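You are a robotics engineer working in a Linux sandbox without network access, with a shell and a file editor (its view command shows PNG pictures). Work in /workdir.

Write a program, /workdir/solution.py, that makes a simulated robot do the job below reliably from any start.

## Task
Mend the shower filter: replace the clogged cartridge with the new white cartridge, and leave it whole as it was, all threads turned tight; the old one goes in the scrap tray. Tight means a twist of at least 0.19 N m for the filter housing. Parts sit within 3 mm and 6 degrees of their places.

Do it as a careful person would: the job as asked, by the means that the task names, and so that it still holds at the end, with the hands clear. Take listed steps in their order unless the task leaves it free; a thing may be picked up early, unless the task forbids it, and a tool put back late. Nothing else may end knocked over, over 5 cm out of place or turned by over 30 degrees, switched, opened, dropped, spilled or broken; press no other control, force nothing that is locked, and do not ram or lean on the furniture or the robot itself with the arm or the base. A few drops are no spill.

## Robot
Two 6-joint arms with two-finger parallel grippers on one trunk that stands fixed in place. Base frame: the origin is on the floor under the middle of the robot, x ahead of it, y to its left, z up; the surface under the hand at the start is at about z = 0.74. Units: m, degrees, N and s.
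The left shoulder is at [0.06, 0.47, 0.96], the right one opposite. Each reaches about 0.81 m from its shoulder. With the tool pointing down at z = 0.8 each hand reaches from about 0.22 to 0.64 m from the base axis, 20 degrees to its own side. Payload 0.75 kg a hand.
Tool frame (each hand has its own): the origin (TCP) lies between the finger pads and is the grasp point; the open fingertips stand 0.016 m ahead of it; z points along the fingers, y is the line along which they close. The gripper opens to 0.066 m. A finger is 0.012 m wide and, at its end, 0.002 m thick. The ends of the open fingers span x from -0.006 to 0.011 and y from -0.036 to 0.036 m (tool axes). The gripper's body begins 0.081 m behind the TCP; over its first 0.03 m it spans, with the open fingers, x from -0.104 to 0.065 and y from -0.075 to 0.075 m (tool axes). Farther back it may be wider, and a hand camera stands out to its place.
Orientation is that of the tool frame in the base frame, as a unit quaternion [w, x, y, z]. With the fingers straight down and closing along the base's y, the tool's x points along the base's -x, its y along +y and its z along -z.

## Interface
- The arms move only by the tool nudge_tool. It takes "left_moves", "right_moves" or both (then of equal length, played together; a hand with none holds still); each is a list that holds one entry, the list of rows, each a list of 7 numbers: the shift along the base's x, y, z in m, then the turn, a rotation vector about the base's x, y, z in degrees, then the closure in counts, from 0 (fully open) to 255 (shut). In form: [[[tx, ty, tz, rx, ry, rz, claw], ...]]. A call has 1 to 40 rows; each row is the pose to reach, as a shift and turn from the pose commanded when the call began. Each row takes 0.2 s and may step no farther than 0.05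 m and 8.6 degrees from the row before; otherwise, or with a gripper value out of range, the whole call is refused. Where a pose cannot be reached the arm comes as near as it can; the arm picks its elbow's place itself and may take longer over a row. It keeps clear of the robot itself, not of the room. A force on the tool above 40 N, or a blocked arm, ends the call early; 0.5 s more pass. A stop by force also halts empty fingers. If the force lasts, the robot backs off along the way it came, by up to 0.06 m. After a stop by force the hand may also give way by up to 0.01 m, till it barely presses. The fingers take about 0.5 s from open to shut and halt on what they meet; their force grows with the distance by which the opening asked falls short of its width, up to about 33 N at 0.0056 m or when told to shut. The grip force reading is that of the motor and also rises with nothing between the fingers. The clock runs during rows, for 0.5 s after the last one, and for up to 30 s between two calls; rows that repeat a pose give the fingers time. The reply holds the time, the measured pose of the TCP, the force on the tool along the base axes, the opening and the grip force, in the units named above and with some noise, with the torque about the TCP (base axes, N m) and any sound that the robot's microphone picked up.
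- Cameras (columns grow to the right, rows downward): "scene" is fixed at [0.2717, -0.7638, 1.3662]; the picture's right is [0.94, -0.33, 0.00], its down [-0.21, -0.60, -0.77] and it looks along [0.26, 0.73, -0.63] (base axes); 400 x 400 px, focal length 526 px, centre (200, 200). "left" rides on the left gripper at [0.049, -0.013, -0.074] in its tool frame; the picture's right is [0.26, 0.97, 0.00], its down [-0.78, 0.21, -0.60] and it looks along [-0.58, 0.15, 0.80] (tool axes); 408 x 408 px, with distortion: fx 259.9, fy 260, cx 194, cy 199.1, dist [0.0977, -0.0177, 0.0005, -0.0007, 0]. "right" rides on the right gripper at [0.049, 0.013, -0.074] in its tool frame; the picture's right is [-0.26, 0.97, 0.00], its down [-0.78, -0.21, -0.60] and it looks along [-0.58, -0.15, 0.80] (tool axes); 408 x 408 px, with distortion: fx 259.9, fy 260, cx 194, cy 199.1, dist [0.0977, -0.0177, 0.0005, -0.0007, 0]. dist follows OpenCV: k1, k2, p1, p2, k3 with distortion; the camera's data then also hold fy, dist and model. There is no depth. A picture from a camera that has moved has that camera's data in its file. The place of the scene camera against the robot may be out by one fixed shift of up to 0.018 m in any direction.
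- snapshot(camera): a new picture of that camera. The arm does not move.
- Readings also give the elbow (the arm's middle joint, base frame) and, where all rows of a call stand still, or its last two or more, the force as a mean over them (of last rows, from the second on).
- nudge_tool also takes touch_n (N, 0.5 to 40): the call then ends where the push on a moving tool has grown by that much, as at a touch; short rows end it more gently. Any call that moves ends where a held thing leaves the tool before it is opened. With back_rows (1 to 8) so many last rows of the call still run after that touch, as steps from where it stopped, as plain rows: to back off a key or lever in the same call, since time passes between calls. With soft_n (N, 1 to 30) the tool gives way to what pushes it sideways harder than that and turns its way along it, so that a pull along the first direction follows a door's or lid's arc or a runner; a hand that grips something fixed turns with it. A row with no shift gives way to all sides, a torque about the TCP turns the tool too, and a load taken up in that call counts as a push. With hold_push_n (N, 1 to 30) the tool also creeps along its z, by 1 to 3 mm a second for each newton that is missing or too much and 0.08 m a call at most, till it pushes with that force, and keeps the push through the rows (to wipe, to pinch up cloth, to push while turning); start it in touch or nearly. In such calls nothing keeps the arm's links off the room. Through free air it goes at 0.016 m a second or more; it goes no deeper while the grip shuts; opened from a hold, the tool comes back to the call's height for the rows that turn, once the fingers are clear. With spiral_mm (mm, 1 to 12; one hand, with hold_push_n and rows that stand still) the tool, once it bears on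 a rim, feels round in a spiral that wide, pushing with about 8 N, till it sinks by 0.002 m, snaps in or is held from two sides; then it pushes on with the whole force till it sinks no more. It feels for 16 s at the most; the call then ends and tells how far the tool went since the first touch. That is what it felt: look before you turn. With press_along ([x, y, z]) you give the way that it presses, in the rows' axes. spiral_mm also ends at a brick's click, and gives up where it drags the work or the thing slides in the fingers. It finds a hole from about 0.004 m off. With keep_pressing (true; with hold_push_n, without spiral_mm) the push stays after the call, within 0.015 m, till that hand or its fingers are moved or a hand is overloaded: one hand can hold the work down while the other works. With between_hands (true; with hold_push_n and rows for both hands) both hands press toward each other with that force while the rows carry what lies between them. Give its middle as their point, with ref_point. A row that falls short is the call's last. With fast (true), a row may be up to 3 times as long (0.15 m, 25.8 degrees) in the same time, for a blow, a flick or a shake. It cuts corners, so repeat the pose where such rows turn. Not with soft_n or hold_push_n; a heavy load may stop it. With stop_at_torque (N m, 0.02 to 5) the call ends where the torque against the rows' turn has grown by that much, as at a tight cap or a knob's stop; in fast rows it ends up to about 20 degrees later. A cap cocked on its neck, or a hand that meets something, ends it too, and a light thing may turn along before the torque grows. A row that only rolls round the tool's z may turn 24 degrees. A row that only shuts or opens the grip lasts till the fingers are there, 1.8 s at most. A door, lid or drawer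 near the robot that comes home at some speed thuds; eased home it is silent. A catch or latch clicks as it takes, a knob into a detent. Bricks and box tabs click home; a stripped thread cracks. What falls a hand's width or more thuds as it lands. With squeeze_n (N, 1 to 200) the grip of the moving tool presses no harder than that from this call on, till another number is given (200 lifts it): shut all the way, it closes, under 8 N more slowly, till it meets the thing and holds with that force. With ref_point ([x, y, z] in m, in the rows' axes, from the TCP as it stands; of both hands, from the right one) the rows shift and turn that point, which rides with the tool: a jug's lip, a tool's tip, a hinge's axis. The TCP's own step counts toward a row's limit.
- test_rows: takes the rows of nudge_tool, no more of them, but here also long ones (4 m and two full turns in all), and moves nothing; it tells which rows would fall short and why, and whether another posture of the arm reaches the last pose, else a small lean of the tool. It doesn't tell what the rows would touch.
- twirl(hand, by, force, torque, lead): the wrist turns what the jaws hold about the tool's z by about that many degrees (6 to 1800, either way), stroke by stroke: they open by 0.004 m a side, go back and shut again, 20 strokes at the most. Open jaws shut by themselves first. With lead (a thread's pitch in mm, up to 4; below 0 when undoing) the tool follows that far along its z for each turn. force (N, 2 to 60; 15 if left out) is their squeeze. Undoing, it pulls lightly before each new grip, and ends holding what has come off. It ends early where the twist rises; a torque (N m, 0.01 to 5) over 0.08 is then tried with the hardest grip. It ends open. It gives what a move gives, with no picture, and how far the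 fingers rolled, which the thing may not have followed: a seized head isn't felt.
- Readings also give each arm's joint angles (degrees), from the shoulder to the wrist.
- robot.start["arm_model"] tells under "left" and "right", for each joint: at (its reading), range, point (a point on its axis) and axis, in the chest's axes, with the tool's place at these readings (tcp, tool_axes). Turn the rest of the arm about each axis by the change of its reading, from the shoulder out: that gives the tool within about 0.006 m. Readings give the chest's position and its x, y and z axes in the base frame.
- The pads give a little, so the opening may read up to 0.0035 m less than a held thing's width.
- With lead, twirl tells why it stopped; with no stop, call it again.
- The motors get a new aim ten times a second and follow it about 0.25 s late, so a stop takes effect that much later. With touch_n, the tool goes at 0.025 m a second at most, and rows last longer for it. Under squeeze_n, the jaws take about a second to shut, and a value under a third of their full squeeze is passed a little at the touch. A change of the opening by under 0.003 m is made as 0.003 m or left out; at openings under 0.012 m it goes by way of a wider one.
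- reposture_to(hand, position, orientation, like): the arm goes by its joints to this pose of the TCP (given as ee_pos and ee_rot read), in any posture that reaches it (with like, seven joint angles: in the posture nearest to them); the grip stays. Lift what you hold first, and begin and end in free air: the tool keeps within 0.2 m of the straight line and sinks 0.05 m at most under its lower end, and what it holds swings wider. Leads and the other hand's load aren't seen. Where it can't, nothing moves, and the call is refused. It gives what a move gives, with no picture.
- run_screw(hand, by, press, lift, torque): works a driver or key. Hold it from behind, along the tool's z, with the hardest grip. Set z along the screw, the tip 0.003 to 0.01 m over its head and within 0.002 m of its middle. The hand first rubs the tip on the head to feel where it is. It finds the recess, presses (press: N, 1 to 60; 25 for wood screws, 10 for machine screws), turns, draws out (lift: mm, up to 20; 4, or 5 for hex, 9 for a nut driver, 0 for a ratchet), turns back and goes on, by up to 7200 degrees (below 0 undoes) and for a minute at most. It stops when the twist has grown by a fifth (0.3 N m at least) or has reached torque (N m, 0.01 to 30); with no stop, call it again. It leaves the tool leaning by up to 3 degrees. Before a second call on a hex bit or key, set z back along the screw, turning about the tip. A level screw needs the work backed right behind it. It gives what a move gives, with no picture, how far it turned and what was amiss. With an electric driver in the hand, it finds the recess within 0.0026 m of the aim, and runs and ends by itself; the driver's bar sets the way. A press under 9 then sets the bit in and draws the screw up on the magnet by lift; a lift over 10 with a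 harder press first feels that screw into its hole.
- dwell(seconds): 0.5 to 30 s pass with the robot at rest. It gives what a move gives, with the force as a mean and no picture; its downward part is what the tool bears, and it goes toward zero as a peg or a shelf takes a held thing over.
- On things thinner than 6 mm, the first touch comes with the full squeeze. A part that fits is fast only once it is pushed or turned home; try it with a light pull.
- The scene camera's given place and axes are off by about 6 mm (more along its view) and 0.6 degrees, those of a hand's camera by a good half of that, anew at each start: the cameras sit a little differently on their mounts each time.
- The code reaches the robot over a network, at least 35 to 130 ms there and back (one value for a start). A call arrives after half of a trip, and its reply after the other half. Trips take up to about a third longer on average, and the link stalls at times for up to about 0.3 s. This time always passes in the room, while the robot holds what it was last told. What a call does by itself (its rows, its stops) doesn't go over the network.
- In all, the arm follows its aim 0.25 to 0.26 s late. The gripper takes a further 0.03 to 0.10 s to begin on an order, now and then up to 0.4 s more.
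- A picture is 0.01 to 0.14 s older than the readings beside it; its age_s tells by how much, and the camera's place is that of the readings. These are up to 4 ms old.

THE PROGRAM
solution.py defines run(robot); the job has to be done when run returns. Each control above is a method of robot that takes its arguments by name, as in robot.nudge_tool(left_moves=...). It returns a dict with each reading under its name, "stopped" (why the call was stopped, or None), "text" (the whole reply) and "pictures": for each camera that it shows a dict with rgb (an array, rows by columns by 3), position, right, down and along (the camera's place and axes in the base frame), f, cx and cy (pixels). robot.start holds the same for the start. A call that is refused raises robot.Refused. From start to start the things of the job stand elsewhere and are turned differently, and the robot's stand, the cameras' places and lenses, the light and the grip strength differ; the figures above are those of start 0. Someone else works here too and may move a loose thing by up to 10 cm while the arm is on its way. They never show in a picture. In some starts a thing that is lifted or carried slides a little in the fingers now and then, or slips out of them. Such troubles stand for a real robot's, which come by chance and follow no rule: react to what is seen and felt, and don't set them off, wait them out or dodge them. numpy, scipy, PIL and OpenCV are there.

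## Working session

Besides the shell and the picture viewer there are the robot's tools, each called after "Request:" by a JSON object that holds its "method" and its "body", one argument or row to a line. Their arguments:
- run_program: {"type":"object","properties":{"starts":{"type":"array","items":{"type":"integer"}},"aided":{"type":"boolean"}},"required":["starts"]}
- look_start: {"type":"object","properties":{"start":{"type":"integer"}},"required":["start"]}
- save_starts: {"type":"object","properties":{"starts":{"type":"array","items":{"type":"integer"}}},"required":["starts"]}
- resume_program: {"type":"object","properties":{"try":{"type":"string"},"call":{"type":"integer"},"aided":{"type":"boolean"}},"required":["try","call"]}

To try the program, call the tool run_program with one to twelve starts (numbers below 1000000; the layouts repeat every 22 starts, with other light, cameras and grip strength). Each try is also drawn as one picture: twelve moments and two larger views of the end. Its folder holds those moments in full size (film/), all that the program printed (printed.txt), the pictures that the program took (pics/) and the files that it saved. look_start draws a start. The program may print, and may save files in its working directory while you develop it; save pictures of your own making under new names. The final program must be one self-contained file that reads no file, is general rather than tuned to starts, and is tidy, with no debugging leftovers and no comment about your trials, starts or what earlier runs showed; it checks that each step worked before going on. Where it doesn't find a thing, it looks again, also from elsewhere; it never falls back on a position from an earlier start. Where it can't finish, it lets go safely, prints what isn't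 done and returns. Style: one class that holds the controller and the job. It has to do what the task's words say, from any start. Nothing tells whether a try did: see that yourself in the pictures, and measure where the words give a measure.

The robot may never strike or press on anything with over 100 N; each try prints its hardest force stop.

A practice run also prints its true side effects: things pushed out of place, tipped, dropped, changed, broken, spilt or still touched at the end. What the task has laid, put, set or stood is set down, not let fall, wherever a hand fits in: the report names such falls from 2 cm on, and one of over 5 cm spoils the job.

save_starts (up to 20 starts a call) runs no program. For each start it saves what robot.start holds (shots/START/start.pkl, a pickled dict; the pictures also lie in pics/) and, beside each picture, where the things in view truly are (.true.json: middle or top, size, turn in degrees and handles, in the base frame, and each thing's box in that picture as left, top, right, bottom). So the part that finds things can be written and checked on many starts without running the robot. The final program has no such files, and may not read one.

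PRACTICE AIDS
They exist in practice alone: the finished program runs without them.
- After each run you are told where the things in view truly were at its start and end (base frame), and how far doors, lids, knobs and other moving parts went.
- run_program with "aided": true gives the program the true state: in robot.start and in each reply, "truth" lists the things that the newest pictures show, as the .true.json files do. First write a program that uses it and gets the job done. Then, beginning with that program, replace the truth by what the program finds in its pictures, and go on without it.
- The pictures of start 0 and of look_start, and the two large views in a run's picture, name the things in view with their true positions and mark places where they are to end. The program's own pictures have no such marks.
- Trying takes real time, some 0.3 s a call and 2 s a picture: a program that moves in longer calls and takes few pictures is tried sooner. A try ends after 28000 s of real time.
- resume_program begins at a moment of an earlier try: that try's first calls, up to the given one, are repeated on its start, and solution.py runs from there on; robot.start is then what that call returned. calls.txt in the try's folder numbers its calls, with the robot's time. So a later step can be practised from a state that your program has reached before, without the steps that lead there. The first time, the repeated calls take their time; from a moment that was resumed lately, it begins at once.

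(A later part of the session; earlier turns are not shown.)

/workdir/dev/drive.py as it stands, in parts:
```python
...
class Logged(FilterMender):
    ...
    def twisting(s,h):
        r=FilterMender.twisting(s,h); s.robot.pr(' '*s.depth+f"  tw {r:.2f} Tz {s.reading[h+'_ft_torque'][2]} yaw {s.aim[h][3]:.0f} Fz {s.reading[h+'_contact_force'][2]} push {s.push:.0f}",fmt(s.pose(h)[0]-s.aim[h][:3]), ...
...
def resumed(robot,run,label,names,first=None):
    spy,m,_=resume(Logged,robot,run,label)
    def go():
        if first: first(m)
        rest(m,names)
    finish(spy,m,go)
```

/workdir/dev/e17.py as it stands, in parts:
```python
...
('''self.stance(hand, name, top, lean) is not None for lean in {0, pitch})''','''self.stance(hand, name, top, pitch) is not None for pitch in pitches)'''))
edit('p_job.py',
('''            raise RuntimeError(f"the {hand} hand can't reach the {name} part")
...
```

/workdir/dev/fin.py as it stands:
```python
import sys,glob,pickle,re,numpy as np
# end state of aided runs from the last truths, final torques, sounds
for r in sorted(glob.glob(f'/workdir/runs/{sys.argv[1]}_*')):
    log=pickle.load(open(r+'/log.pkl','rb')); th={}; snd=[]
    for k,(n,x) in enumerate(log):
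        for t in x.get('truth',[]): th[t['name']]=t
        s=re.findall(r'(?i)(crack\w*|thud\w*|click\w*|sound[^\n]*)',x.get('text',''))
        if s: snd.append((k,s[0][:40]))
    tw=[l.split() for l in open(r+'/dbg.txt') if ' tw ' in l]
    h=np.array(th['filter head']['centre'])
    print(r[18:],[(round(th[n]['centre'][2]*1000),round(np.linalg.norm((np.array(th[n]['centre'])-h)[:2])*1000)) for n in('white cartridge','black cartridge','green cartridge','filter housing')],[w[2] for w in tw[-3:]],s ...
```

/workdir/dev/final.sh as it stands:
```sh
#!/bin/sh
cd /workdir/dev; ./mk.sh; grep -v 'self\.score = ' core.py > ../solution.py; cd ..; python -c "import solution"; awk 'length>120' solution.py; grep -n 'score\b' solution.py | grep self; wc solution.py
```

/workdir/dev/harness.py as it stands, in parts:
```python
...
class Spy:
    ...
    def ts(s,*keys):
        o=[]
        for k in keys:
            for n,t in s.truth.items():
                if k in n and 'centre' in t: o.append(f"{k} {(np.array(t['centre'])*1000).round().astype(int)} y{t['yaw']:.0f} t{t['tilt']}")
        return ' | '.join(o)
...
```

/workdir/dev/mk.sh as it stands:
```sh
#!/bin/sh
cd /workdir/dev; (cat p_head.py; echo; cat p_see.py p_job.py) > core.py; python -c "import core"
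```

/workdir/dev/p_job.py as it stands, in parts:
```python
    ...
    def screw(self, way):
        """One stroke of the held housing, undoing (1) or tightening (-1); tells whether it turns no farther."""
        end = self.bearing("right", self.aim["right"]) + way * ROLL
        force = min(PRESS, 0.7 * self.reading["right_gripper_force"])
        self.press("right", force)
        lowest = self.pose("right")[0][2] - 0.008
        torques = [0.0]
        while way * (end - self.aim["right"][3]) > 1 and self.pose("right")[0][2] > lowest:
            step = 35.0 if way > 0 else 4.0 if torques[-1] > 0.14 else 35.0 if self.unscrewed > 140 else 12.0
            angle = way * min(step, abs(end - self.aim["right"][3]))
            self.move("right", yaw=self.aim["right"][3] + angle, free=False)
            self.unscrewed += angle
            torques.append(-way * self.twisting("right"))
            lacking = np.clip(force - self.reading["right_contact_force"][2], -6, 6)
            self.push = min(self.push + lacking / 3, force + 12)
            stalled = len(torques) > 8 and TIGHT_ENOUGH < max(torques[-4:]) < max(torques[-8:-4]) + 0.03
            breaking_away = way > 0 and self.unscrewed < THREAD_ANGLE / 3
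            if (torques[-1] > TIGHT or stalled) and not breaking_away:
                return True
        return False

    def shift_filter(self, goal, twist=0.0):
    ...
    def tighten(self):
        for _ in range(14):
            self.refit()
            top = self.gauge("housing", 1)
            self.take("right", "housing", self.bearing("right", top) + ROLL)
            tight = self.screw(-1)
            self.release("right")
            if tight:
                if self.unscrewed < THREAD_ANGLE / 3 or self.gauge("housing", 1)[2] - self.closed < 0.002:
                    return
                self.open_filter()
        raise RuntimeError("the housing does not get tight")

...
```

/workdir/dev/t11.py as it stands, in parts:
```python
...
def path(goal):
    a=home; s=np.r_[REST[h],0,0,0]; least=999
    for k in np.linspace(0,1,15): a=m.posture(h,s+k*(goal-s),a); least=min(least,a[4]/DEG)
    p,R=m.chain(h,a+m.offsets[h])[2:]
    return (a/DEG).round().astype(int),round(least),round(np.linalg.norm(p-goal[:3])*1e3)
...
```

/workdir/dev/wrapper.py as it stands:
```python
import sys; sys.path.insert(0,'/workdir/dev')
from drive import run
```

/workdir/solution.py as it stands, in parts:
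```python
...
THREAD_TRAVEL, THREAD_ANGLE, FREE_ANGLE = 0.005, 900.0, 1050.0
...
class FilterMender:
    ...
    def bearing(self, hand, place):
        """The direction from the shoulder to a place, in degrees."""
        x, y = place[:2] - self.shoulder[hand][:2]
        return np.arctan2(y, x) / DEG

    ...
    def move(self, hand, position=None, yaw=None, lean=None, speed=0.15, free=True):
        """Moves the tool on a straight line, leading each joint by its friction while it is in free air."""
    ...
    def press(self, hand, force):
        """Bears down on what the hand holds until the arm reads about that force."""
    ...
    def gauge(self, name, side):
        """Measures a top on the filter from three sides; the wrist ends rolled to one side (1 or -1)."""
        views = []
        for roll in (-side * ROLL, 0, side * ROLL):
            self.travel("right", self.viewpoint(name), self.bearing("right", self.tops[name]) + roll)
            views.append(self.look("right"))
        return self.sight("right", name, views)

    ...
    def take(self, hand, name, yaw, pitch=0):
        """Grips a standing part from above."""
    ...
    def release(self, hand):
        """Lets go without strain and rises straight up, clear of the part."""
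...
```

View /workdir/runs/033_start209/film.png

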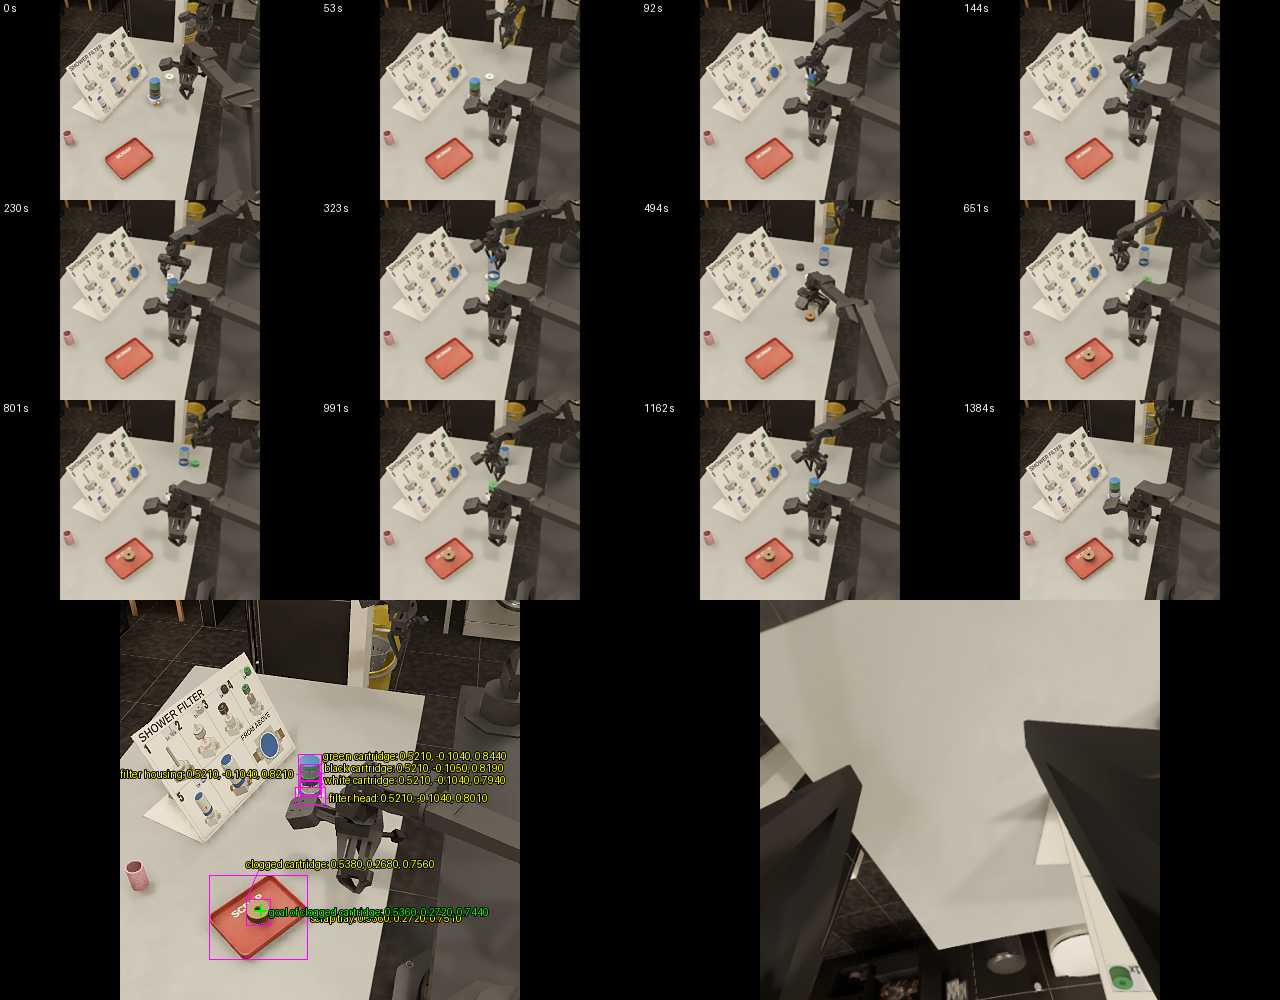

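```bash
cd /workdir/runs; ls 032_start88; for d in 022_* 027_* 028_* 029_* 032_*; do f=$d/dbg.txt; [ -f $f ] || continue; n=$(grep -c 'PRINT Setback.*left the tool' $f); [ $n -gt 0 ] && { echo "$d slips $n: $(grep -E '^ *[0-9. ]* +search (left|right)' $f | awk '{for(i=1;i<=NF;i++) if($i=="search") printf "%s ", $(i+2)}') standups: $(grep -cE 'stand_up (left|right)' $f)"; }; done
```

```text
calls.txt
ck_0.pkl
ck_243.pkl
ck_348.pkl
ck_393.pkl
ck_410.pkl
ck_507.pkl
ck_564.pkl
ck_60.pkl
ck_614.pkl
ck_742.pkl
ck_805.pkl
ck_846.pkl
ck_891.pkl
ck_940.pkl
ck_984.pkl
ck_end.pkl
dbg.txt
film
film.png
log.pkl
notes.pkl
pics
printed.txt
solution.py
022_start41 slips 1: housing  standups: 0
022_start42 slips 1: clogged  standups: 0
022_start48 slips 1:  standups: 0
028_start69 slips 1: housing  standups: 0
028_start72 slips 2: clogged housing  standups: 0
029_start69 slips 1: housing  standups: 0
029_start70 slips 1: green  standups: 0
029_start80 slips 1: black  standups: 0
029_start81 slips 1: black black  standups: 0
032_start87 slips 1: green  standups: 0
032_start88 slips 1: white housing  standups: 1
032_start89 slips 1: green  standups: 0
032_start93 slips 1: green  standups: 0
```

```bash
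cd /workdir/runs; grep -nE 'PRINT|search|stand_up|lay_better|pick_up_lying|marks (housing|white)' 032_start88/dbg.txt | cut -c1-220 | head -30; cat 032_start88/printed.txt; cat ../dev/harness.py | head -70
```

```text
205:397     search right white [ 481.  -345.1  764.9]
211:410 PRINT Setback: the white part was not where it had been
335:642 PRINT Setback: stopped in row 7 (right hand): the held thing left the tool; the commanded pose is now the measured one
338:646  search right housing [ 528.1 -520.4  897.9]
340:658     marks housing 4 ([ 523.1 -459.4  769.4] 274) 0.69 [ 528.1 -520.4  897.9] filter housing [ 526 -460  770] y-176 t90
341:658   stand_up right housing [ 523.1 -459.4  769.4]
342:671      marks housing 4 ([ 523.1 -460.9  769.4] 274) 0.7 [ 523.1 -459.4  769.4] filter housing [ 526 -460  770] y-176 t90
343:671    lay_better right housing [ 523.1 -460.9  769.4] 274
344:671     pick_up_lying right housing [ 523.1 -460.9  769.4] -86.000 0
354:714      marks housing 4 ([ 495.5 -487.   769.4] 66) 0.7 [ 500.  -490.   842.4] filter housing [ 497 -487  770] y-23 t90
355:714    pick_up_lying right housing [ 485.9 -508.5  769.4] 66.000 50
522:992 PRINT The filter is mended.
410 Setback: the white part was not where it had been
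642 Setback: stopped in row 7 (right hand): the held thing left the tool; the commanded pose is now the measured one
992 The filter is mended.
calls 992 t 1332.2
import pickle, numpy as np, time, traceback
np.set_printoptions(precision=4,suppress=True,linewidth=200)
class Spy:
    def __init__(s,robot,base=0):
        s._r=robot; s.start=robot.start; s.Refused=robot.Refused; s.log=[('start',robot.start)]; s.truth={}; s._upd(robot.start); s.base=base; s.notes=[]
    def _upd(s,r):
        for t in r.get('truth',[]): s.truth[t['name']]=t
    def __getattr__(s,n):
        def f(**kw):
            r=getattr(s._r,n)(**kw); r['_kw']=kw; s.log.append((n,r)); s._upd(r)
            ex=[l for l in r['text'].split('\n') if not l.startswith(('left_','right_','chest','t:','taken','stops so far')) and 'joints allow' not in l]
            if ex: s.pr('   >>',n,ex)
            return r
        return f
    def n(s): return len(s.log)-1+s.base
    def pr(s,*a):
        with open('dbg.txt','a') as f: print(s.n(),*a,file=f)
    def ts(s,*keys):
        o=[]
        for k in keys:
            for n,t in s.truth.items():
                if k in n and 'centre' in t: o.append(f"{k} {(np.array(t['centre'])*1000).round().astype(int)} y{t['yaw']:.0f} t{t['tilt']}")
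        return ' | '.join(o)
    def tr(s,*keys): s.pr('    ',s.ts(*keys))
    def ck(s,m,label,**extra):
        pickle.dump((s.n(),{k:v for k,v in m.__dict__.items() if k not in('robot','fatal') and not callable(v)},s.truth,extra),open(f'ck_{label}.pkl','wb')); s.pr('CHECKPOINT',label)
    def save(s): pickle.dump(s.log,open('log.pkl','wb')); pickle.dump(s.notes,open('notes.pkl','wb'))
def upgrade(m):
    if 'room' in m.__dict__:
        p,r=m.__dict__.pop('room'); m.spots,m.spot_costs=p,2*np.maximum(.08-r,0)
    m.__dict__.setdefault('unscrewed',0.); m.__dict__.setdefault('dropped',None)
def resume(cls,robot,run,label):
    n,state,truth,extra=pickle.load(open(f'/workdir/runs/{run}/ck_{label}.pkl','rb'))
    spy=Spy(robot,n); spy.truth={**truth,**spy.truth}; m=cls.__new__(cls); m.__dict__.update(state); m.robot=spy; upgrade(m); m.fatal=RuntimeError,ValueError,robot.Refused
    return spy,m,extra
def show(m,h,tag='',*keys):
    from core import rotvec,attitude,DEG
    p,R=m.pose(h); a=m.aim[h]; r=m.reading
    m.robot.pr(tag,h[0],'aim',(a[:3]*1000).round(1),int(a[3]),'err',((p-a[:3])*1000).round(1),(rotvec(R@attitude(a[3],a[4:]).T)/DEG).round(1),'F',r[h+'_contact_force'],'Tz',r[h+'_ft_torque'][2],'w',r[h+'_grip_width'],m.robot.ts(*keys))
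def snap(m,h,tag):
    v=m.look(h); v['truth']=dict(m.robot.truth); v['tag']=tag; v['pose']=m.pose(h); v['cal']=(m.mount[h].copy(),m.offsets[h].copy()); v['call']=m.robot.n(); v['width']=m.reading[h+'_grip_width']
    m.robot.notes.append({k:x for k,x in v.items() if k!='soft'}); return v
```

```bash
cd /workdir; cp solution.py dev/final_v1.py; tail -2 runs/032_start94/calls.txt runs/032_start87/calls.txt 2>/dev/null || (tail -n 2 runs/032_start94/calls.txt; tail -n 2 runs/032_start87/calls.txt); cat > dev/brk.py <<'E'
import sys; sys.path.insert(0,'/workdir/dev')
from drive import *
def probe(m):
    top=m.gauge('housing',-1)
    m.take('right','housing',m.bearing('right',top)-60)
    m.press('right',20.)
    out=[]
    for k in range(28):
        m.move('right',yaw=m.aim['right'][3]+3,free=False)
        out.append(round(-m.twisting('right'),2))
        m.push=min(m.push+np.clip(20-m.reading['right_contact_force'][2],-6,6)/3,32)
    builtins.print('undo torque per 3 deg',[float(x) for x in out]); builtins.print(m.robot.ts('head','housing'))
    m.release('right')
def make(run):
    def go(robot): resumed(robot,run,'end',[],probe)
    return go
E
printf "import sys; sys.path.insert(0,'/workdir/dev')\nfrom brk import make\nrun=make('032_start94')\n" > solution.py
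```

```text
788 1060.0 s nudge_tool
789 1060.8 s reposture_to
887 1136.6 s nudge_tool
888 1137.4 s reposture_to
```

Request:
{"method": "resume_program", "body": {
  "try": "032_start94",
  "call": 789,
  "aided": true
}}

```text
start 94: the program ran to its end; ended at 1133 s after 58 calls; force stops 0; side effects: none; picture: runs/034_start94/film.png
truly, at the start (base frame, m): filter head middle [0.521, -0.274, 0.801], turned -68.0 degrees; white cartridge middle [0.426, -0.28, 0.752], turned -98.0 degrees; black cartridge middle [0.52, -0.274, 0.819], turned -68.0 degrees; green cartridge middle [0.52, -0.274, 0.844], turned -68.0 degrees; filter housing middle [0.521, -0.274, 0.821], turned -68.0 degrees; clogged cartridge middle [0.52, -0.274, 0.794], turned -68.0 degrees; scrap top [0.463, 0.157, 0.744], turned -56.0 degrees; scrap tray middle [0.463, 0.157, 0.751], turned -56.0 degrees; leaflet middle [0.709, -0.029, 0.873], turned -91.0 degrees
truly, at the end (base frame, m): filter head middle [0.519, -0.274, 0.801], turned -65.0 degrees; white cartridge middle [0.519, -0.274, 0.794], turned 107.0 degrees; black cartridge middle [0.519, -0.274, 0.819], turned -69.0 degrees; green cartridge middle [0.52, -0.273, 0.844], turned -90.0 degrees; filter housing middle [0.519, -0.274, 0.822], turned 139.0 degrees; clogged cartridge middle [0.458, 0.161, 0.756], turned -55.0 degrees; scrap top [0.463, 0.157, 0.744], turned -56.0 degrees; leaflet middle [0.709, -0.029, 0.873], turned -91.0 degrees; scrap tray middle [0.463, 0.157, 0.751], turned -56.0 degrees
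undo torque per 3 deg [0.18, 0.42, 0.4, 0.32, 0.3, 0.26, 0.19, 0.06, 0.04, 0.03, 0.06, 0.05, 0.08, 0.03, 0.04, 0.06, 0.04, 0.04, 0.06, 0.06, 0.05, 0.09, 0.07, 0.06, 0.05, 0.13, 0.12, 0.11]
head [ 519 -274  801] y-65 t0 | housing [ 519 -274  822] y139 t0
847 done
calls 847 t 1133.4
```

```bash
cd /workdir/dev; python - <<'E'
s=open('p_job.py').read()
def rep(a,b):
    global s
    assert s.count(a)==1,a
    s=s.replace(a,b)
rep('''"""One stroke of the held housing, undoing (1) or tightening (-1); tells whether it turns no farther."""''','''"""One stroke of the held housing, undoing (1) or tightening (-1); gives the torque that ended it, if any."""''')
rep('''and not breaking_away:
                return True
        return False
''','''and not breaking_away:
                return max(torques[-4:])
        return None
''')
rep('''            tight = self.screw(-1)
            self.release("right")
            if tight:
                if self.unscrewed < THREAD_ANGLE / 3 or self.gauge("housing", 1)[2] - self.closed < 0.002:
                    return
''','''            torque = self.screw(-1)
            self.release("right")
            if torque:
                if self.unscrewed < THREAD_ANGLE / 3 or self.gauge("housing", 1)[2] - self.closed < 0.002:
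                    print(f"The housing is tight at {torque:.2f} N m.")
                    return
''')
open('p_job.py','w').write(s)
E
./final.sh; cp wrapper.py ../solution.py
```

```text
 1408  8407 72770 solution.py
```

Request:
{"method": "run_program", "body": {
  "starts": [95,96,97,98,99,100,101,102,103,104,105,106],
  "aided": true
}}

```text
start 95: the program ran to its end; ended at 1128 s after 829 calls; force stops 0; side effects: none; picture: runs/035_start95/film.png
truly, at the start (base frame, m): filter head middle [0.508, -0.284, 0.801], turned -95.0 degrees; white cartridge middle [0.415, -0.37, 0.752], turned -105.0 degrees; black cartridge middle [0.508, -0.284, 0.819], turned -95.0 degrees; green cartridge middle [0.508, -0.284, 0.844], turned -95.0 degrees; filter housing middle [0.508, -0.284, 0.821], turned -95.0 degrees; clogged cartridge middle [0.508, -0.284, 0.794], turned -95.0 degrees; scrap top [0.422, 0.06, 0.744], turned -58.0 degrees; scrap tray middle [0.422, 0.06, 0.751], turned -58.0 degrees
truly, at the end (base frame, m): filter head middle [0.499, -0.288, 0.801], turned -95.0 degrees; white cartridge middle [0.499, -0.288, 0.794], turned -8.0 degrees; black cartridge middle [0.5, -0.288, 0.819], turned 84.0 degrees; green cartridge middle [0.5, -0.288, 0.844], turned -143.0 degrees; filter housing middle [0.499, -0.288, 0.821], turned 129.0 degrees; clogged cartridge middle [0.424, 0.059, 0.756], turned -87.0 degrees; scrap top [0.422, 0.06, 0.744], turned -58.0 degrees; scrap tray middle [0.422, 0.06, 0.751], turned -58.0 degrees
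597 Setback: the housing part was not where it had been
821 The housing is tight at 0.48 N m.
829 The filter is mended.
calls 829 t 1128.0

start 96: the program ran to its end; ended at 1038 s after 776 calls; force stops 0; side effects: none; picture: runs/035_start96/film.png
truly, at the start (base frame, m): filter head middle [0.377, -0.223, 0.801], turned -47.0 degrees; white cartridge middle [0.355, -0.388, 0.752], turned -86.0 degrees; black cartridge middle [0.377, -0.223, 0.819], turned -47.0 degrees; green cartridge middle [0.377, -0.223, 0.844], turned -47.0 degrees; filter housing middle [0.377, -0.223, 0.821], turned -47.0 degrees; clogged cartridge middle [0.377, -0.223, 0.794], turned -47.0 degrees; scrap top [0.382, 0.056, 0.744], turned -87.0 degrees; scrap tray middle [0.382, 0.056, 0.751], turned -87.0 degrees; leaflet middle [0.611, -0.193, 0.873], turned -89.0 degrees
truly, at the end (base frame, m): filter head middle [0.374, -0.222, 0.801], turned -46.0 degrees; white cartridge middle [0.373, -0.222, 0.794], turned -51.0 degrees; black cartridge middle [0.374, -0.222, 0.819], turned -73.0 degrees; green cartridge middle [0.374, -0.222, 0.844], turned 7.0 degrees; filter housing middle [0.374, -0.222, 0.821], turned 6.0 degrees; clogged cartridge middle [0.382, 0.058, 0.756], turned -28.0 degrees; scrap top [0.382, 0.056, 0.744], turned -87.0 degrees; leaflet middle [0.611, -0.193, 0.873], turned -89.0 degrees; scrap tray middle [0.382, 0.056, 0.751], turned -87.0 degrees
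768 The housing is tight at 0.49 N m.
776 The filter is mended.
calls 776 t 1038.0

start 97: the program ran to its end; ended at 1054 s after 787 calls; force stops 0; side effects: none; picture: runs/035_start97/film.png
truly, at the start (base frame, m): filter head middle [0.498, -0.203, 0.801], turned -110.0 degrees; white cartridge middle [0.417, -0.311, 0.752], turned -86.0 degrees; black cartridge middle [0.498, -0.203, 0.819], turned -110.0 degrees; green cartridge middle [0.498, -0.203, 0.844], turned -110.0 degrees; filter housing middle [0.498, -0.203, 0.821], turned -110.0 degrees; clogged cartridge middle [0.498, -0.203, 0.794], turned -110.0 degrees; scrap top [0.392, 0.138, 0.744], turned -105.0 degrees; scrap tray middle [0.392, 0.138, 0.751], turned -105.0 degrees
truly, at the end (base frame, m): filter head middle [0.492, -0.207, 0.801], turned -109.0 degrees; white cartridge middle [0.492, -0.208, 0.794], turned -22.0 degrees; black cartridge middle [0.492, -0.207, 0.819], turned -160.0 degrees; green cartridge middle [0.492, -0.207, 0.844], turned 50.0 degrees; filter housing middle [0.492, -0.207, 0.821], turned -121.0 degrees; clogged cartridge middle [0.393, 0.139, 0.756], turned -94.0 degrees; scrap top [0.392, 0.138, 0.744], turned -105.0 degrees; scrap tray middle [0.392, 0.138, 0.751], turned -105.0 degrees
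779 The housing is tight at 0.48 N m.
787 The filter is mended.
calls 787 t 1054.3

start 98: the program ran to its end; ended at 1145 s after 869 calls; force stops 0; side effects: none; picture: runs/035_start98/film.png
truly, at the start (base frame, m): filter head middle [0.542, -0.157, 0.801], turned -150.0 degrees; white cartridge middle [0.454, -0.357, 0.752], turned -78.0 degrees; black cartridge middle [0.542, -0.157, 0.819], turned -150.0 degrees; green cartridge middle [0.542, -0.157, 0.844], turned -150.0 degrees; filter housing middle [0.542, -0.157, 0.821], turned -150.0 degrees; clogged cartridge middle [0.542, -0.157, 0.794], turned -150.0 degrees; scrap top [0.374, 0.09, 0.744], turned -97.0 degrees; scrap tray middle [0.374, 0.09, 0.751], turned -97.0 degrees
truly, at the end (base frame, m): filter head middle [0.544, -0.158, 0.801], turned -150.0 degrees; white cartridge middle [0.543, -0.158, 0.794], turned 29.0 degrees; black cartridge middle [0.543, -0.158, 0.819], turned -20.0 degrees; green cartridge middle [0.543, -0.158, 0.844], turned -42.0 degrees; filter housing middle [0.544, -0.158, 0.821], turned -36.0 degrees; clogged cartridge middle [0.381, 0.081, 0.756], turned -151.0 degrees; scrap top [0.374, 0.09, 0.744], turned -97.0 degrees; scrap tray middle [0.374, 0.09, 0.751], turned -97.0 degrees
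826 The housing is tight at 0.57 N m.
869 The filter is mended.
calls 869 t 1144.9

start 99: the program ran to its end; ended at 1227 s after 939 calls; force stops 0; side effects: none; picture: runs/035_start99/film.png
truly, at the start (base frame, m): filter head middle [0.521, -0.104, 0.801], turned -52.0 degrees; white cartridge middle [0.484, -0.285, 0.752], turned -100.0 degrees; black cartridge middle [0.521, -0.104, 0.819], turned -52.0 degrees; green cartridge middle [0.521, -0.104, 0.844], turned -52.0 degrees; filter housing middle [0.521, -0.104, 0.821], turned -52.0 degrees; clogged cartridge middle [0.521, -0.104, 0.794], turned -52.0 degrees; scrap top [0.536, 0.272, 0.744], turned -124.0 degrees; leaflet middle [0.762, -0.123, 0.873], turned -106.0 degrees
truly, at the end (base frame, m): black cartridge middle [0.519, -0.104, 0.819], turned 70.0 degrees; green cartridge middle [0.518, -0.104, 0.844], turned -42.0 degrees; filter housing middle [0.519, -0.104, 0.821], turned -161.0 degrees; clogged cartridge middle [0.532, 0.273, 0.756], turned 41.0 degrees; scrap top [0.536, 0.272, 0.744], turned -124.0 degrees; scrap tray middle [0.536, 0.272, 0.751], turned -124.0 degrees
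286 Setback: stopped in row 11 (right hand): the held thing left the tool; the commanded pose is now the measured one
900 The housing is tight at 0.69 N m.
939 The filter is mended.
calls 939 t 1227.2

start 100: the program ran to its end; ended at 1100 s after 855 calls; force stops 0; side effects: none; picture: runs/035_start100/film.png
truly, at the start (base frame, m): filter head middle [0.487, -0.096, 0.801], turned -134.0 degrees; white cartridge middle [0.467, -0.346, 0.752], turned -102.0 degrees; black cartridge middle [0.487, -0.096, 0.819], turned -134.0 degrees; green cartridge middle [0.487, -0.096, 0.844], turned -134.0 degrees; filter housing middle [0.487, -0.096, 0.821], turned -134.0 degrees; clogged cartridge middle [0.487, -0.096, 0.794], turned -134.0 degrees; scrap top [0.467, 0.209, 0.744], turned -81.0 degrees; scrap tray middle [0.467, 0.209, 0.751], turned -81.0 degrees
truly, at the end (base frame, m): filter head middle [0.489, -0.096, 0.801], turned -137.0 degrees; white cartridge middle [0.489, -0.096, 0.794], turned -154.0 degrees; black cartridge middle [0.489, -0.096, 0.819], turned 136.0 degrees; green cartridge middle [0.49, -0.096, 0.844], turned 133.0 degrees; filter housing middle [0.489, -0.096, 0.821], turned 175.0 degrees; clogged cartridge middle [0.471, 0.208, 0.756], turned -80.0 degrees; scrap top [0.467, 0.209, 0.744], turned -81.0 degrees; scrap tray middle [0.467, 0.209, 0.751], turned -81.0 degrees
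813 The housing is tight at 0.53 N m.
855 The filter is mended.
calls 855 t 1099.7

start 101: the program ran to its end; ended at 1096 s after 796 calls; force stops 0; side effects: none; picture: runs/035_start101/film.png
truly, at the start (base frame, m): filter head middle [0.415, -0.182, 0.801], turned -78.0 degrees; white cartridge middle [0.445, -0.411, 0.752], turned -119.0 degrees; black cartridge middle [0.415, -0.182, 0.819], turned -78.0 degrees; green cartridge middle [0.415, -0.182, 0.844], turned -78.0 degrees; filter housing middle [0.415, -0.182, 0.821], turned -78.0 degrees; clogged cartridge middle [0.415, -0.182, 0.794], turned -78.0 degrees; scrap top [0.384, 0.033, 0.744], turned -67.0 degrees; scrap tray middle [0.384, 0.033, 0.751], turned -67.0 degrees
truly, at the end (base frame, m): filter head middle [0.411, -0.183, 0.801], turned -77.0 degrees; white cartridge middle [0.411, -0.183, 0.794], turned -114.0 degrees; black cartridge middle [0.411, -0.184, 0.819], turned -85.0 degrees; green cartridge middle [0.411, -0.183, 0.844], turned 116.0 degrees; filter housing middle [0.411, -0.183, 0.821], turned -13.0 degrees; clogged cartridge middle [0.388, 0.031, 0.756], turned -69.0 degrees; scrap top [0.384, 0.033, 0.744], turned -67.0 degrees; scrap tray middle [0.384, 0.033, 0.751], turned -67.0 degrees
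788 The housing is tight at 0.50 N m.
796 The filter is mended.
calls 796 t 1095.7

start 102: the program ran to its end; ended at 1124 s after 853 calls; force stops 0; side effects: none; picture: runs/035_start102/film.png
truly, at the start (base frame, m): filter head middle [0.481, -0.097, 0.801], turned -55.0 degrees; white cartridge middle [0.478, -0.368, 0.752], turned -109.0 degrees; black cartridge middle [0.48, -0.097, 0.819], turned -55.0 degrees; green cartridge middle [0.48, -0.097, 0.844], turned -55.0 degrees; filter housing middle [0.481, -0.097, 0.821], turned -55.0 degrees; clogged cartridge middle [0.48, -0.097, 0.794], turned -55.0 degrees; scrap top [0.41, 0.099, 0.744], turned -109.0 degrees; scrap tray middle [0.41, 0.099, 0.751], turned -109.0 degrees
truly, at the end (base frame, m): filter head middle [0.482, -0.096, 0.801], turned -56.0 degrees; white cartridge middle [0.482, -0.096, 0.794], turned -130.0 degrees; black cartridge middle [0.482, -0.096, 0.819], turned 59.0 degrees; green cartridge middle [0.482, -0.096, 0.844], turned -43.0 degrees; filter housing middle [0.482, -0.096, 0.821], turned -136.0 degrees; clogged cartridge middle [0.41, 0.1, 0.756], turned -45.0 degrees; scrap top [0.41, 0.099, 0.744], turned -109.0 degrees; scrap tray middle [0.41, 0.099, 0.751], turned -109.0 degrees
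808 The housing is tight at 0.51 N m.
853 The filter is mended.
calls 853 t 1124.3

start 103: the program ran to its end; ended at 1177 s after 862 calls; force stops 0; side effects: none; picture: runs/035_start103/film.png
truly, at the start (base frame, m): filter head middle [0.542, -0.193, 0.801], turned -59.0 degrees; white cartridge middle [0.494, -0.317, 0.752], turned -82.0 degrees; black cartridge middle [0.542, -0.193, 0.819], turned -59.0 degrees; green cartridge middle [0.542, -0.193, 0.844], turned -59.0 degrees; filter housing middle [0.542, -0.193, 0.821], turned -59.0 degrees; clogged cartridge middle [0.542, -0.193, 0.794], turned -59.0 degrees; scrap top [0.405, 0.109, 0.744], turned -62.0 degrees; scrap tray middle [0.405, 0.109, 0.751], turned -62.0 degrees; leaflet middle [0.742, -0.093, 0.873], turned -86.0 degrees
truly, at the end (base frame, m): filter head middle [0.544, -0.193, 0.801], turned -60.0 degrees; white cartridge middle [0.544, -0.193, 0.794], turned -44.0 degrees; black cartridge middle [0.544, -0.193, 0.819], turned -35.0 degrees; green cartridge middle [0.544, -0.193, 0.844], turned -47.0 degrees; filter housing middle [0.544, -0.193, 0.821], turned -161.0 degrees; clogged cartridge middle [0.407, 0.106, 0.756], turned -50.0 degrees; scrap top [0.405, 0.108, 0.744], turned -62.0 degrees; scrap tray middle [0.405, 0.108, 0.751], turned -62.0 degrees
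824 The housing is tight at 0.51 N m.
862 The filter is mended.
calls 862 t 1177.0

start 104: the program ran to its end; ended at 1056 s after 788 calls; force stops 0; side effects: none; picture: runs/035_start104/film.png
truly, at the start (base frame, m): filter head middle [0.455, -0.182, 0.801], turned -66.0 degrees; white cartridge middle [0.463, -0.426, 0.752], turned -72.0 degrees; black cartridge middle [0.455, -0.182, 0.819], turned -66.0 degrees; green cartridge middle [0.455, -0.182, 0.844], turned -66.0 degrees; filter housing middle [0.455, -0.182, 0.821], turned -66.0 degrees; clogged cartridge middle [0.455, -0.182, 0.794], turned -66.0 degrees; scrap top [0.534, 0.123, 0.744], turned -106.0 degrees; scrap tray middle [0.534, 0.123, 0.751], turned -106.0 degrees; leaflet middle [0.781, -0.279, 0.873], turned -84.0 degrees
truly, at the end (base frame, m): filter head middle [0.449, -0.185, 0.801], turned -66.0 degrees; white cartridge middle [0.449, -0.185, 0.794], turned -14.0 degrees; black cartridge middle [0.449, -0.186, 0.819], turned -65.0 degrees; green cartridge middle [0.449, -0.185, 0.844], turned -49.0 degrees; filter housing middle [0.449, -0.185, 0.821], turned -148.0 degrees; clogged cartridge middle [0.544, 0.119, 0.756], turned -52.0 degrees; scrap top [0.534, 0.123, 0.744], turned -106.0 degrees; scrap tray middle [0.534, 0.123, 0.751], turned -106.0 degrees
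780 The housing is tight at 0.46 N m.
788 The filter is mended.
calls 788 t 1055.6

start 105: the program ran to its end; ended at 1145 s after 888 calls; force stops 0; side effects: none; picture: runs/035_start105/film.png
truly, at the start (base frame, m): filter head middle [0.42, -0.141, 0.801], turned -119.0 degrees; white cartridge middle [0.435, -0.428, 0.752], turned -73.0 degrees; black cartridge middle [0.42, -0.141, 0.819], turned -119.0 degrees; green cartridge middle [0.42, -0.141, 0.844], turned -119.0 degrees; filter housing middle [0.42, -0.141, 0.821], turned -119.0 degrees; clogged cartridge middle [0.42, -0.141, 0.794], turned -119.0 degrees; scrap top [0.391, 0.115, 0.744], turned -99.0 degrees; scrap tray middle [0.391, 0.115, 0.751], turned -99.0 degrees
truly, at the end (base frame, m): filter head middle [0.416, -0.15, 0.801], turned -123.0 degrees; white cartridge middle [0.417, -0.15, 0.794], turned -117.0 degrees; black cartridge middle [0.417, -0.15, 0.819], turned 15.0 degrees; green cartridge middle [0.417, -0.15, 0.844], turned 173.0 degrees; filter housing middle [0.416, -0.15, 0.821], turned -167.0 degrees; clogged cartridge middle [0.395, 0.113, 0.756], turned -104.0 degrees; scrap top [0.391, 0.115, 0.744], turned -99.0 degrees; scrap tray middle [0.391, 0.115, 0.751], turned -99.0 degrees
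473 Setback: stopped in row 7 (right hand): the held thing left the tool; the commanded pose is now the measured one
880 The housing is tight at 0.52 N m.
888 The filter is mended.
calls 888 t 1144.5

start 106: the program ran to its end; ended at 1151 s after 832 calls; force stops 0; side effects: none; picture: runs/035_start106/film.png
truly, at the start (base frame, m): filter head middle [0.455, -0.124, 0.801], turned -133.0 degrees; white cartridge middle [0.453, -0.281, 0.752], turned -114.0 degrees; black cartridge middle [0.455, -0.124, 0.819], turned -133.0 degrees; green cartridge middle [0.455, -0.124, 0.844], turned -133.0 degrees; filter housing middle [0.455, -0.124, 0.821], turned -133.0 degrees; clogged cartridge middle [0.455, -0.124, 0.794], turned -133.0 degrees; scrap top [0.513, 0.172, 0.744], turned -104.0 degrees; scrap tray middle [0.513, 0.172, 0.751], turned -104.0 degrees
truly, at the end (base frame, m): filter head middle [0.45, -0.127, 0.801], turned -132.0 degrees; white cartridge middle [0.45, -0.128, 0.794], turned 176.0 degrees; green cartridge middle [0.451, -0.127, 0.844], turned -17.0 degrees; filter housing middle [0.45, -0.127, 0.821], turned -162.0 degrees; clogged cartridge middle [0.515, 0.17, 0.756], turned -64.0 degrees; scrap top [0.513, 0.172, 0.744], turned -104.0 degrees; scrap tray middle [0.513, 0.172, 0.751], turned -104.0 degrees
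471 Setback: the black part was not where it had been
823 The housing is tight at 0.54 N m.
832 The filter is mended.
calls 832 t 1150.7
```

```bash
cd /workdir/dev; python fin.py 035
```

```text
start100 [(794, 0), (819, 0), (844, 1), (821, 0)] ['0.37', '0.38', '0.53'] []
start101 [(794, 0), (819, 1), (844, 0), (821, 0)] ['0.40', '0.40', '0.50'] []
start102 [(794, 0), (819, 0), (844, 0), (821, 0)] ['0.37', '0.35', '0.51'] []
start103 [(794, 0), (819, 0), (844, 0), (821, 0)] ['0.36', '0.40', '0.51'] []
start104 [(794, 0), (819, 1), (844, 0), (821, 0)] ['0.28', '0.38', '0.46'] []
start105 [(794, 1), (819, 1), (844, 1), (821, 0)] ['0.38', '0.46', '0.52'] []
start106 [(794, 1), (819, 1), (844, 1), (821, 0)] ['0.41', '0.39', '0.54'] []
start95 [(794, 0), (819, 1), (844, 1), (821, 0)] ['0.42', '0.45', '0.48'] []
start96 [(794, 1), (819, 0), (844, 0), (821, 0)] ['0.36', '0.40', '0.49'] []
start97 [(794, 1), (819, 0), (844, 0), (821, 0)] ['0.36', '0.40', '0.48'] []
start98 [(794, 1), (819, 1), (844, 1), (821, 0)] ['0.43', '0.38', '0.57'] []
start99 [(794, 0), (819, 0), (844, 1), (821, 0)] ['0.41', '0.39', '0.69'] []
```

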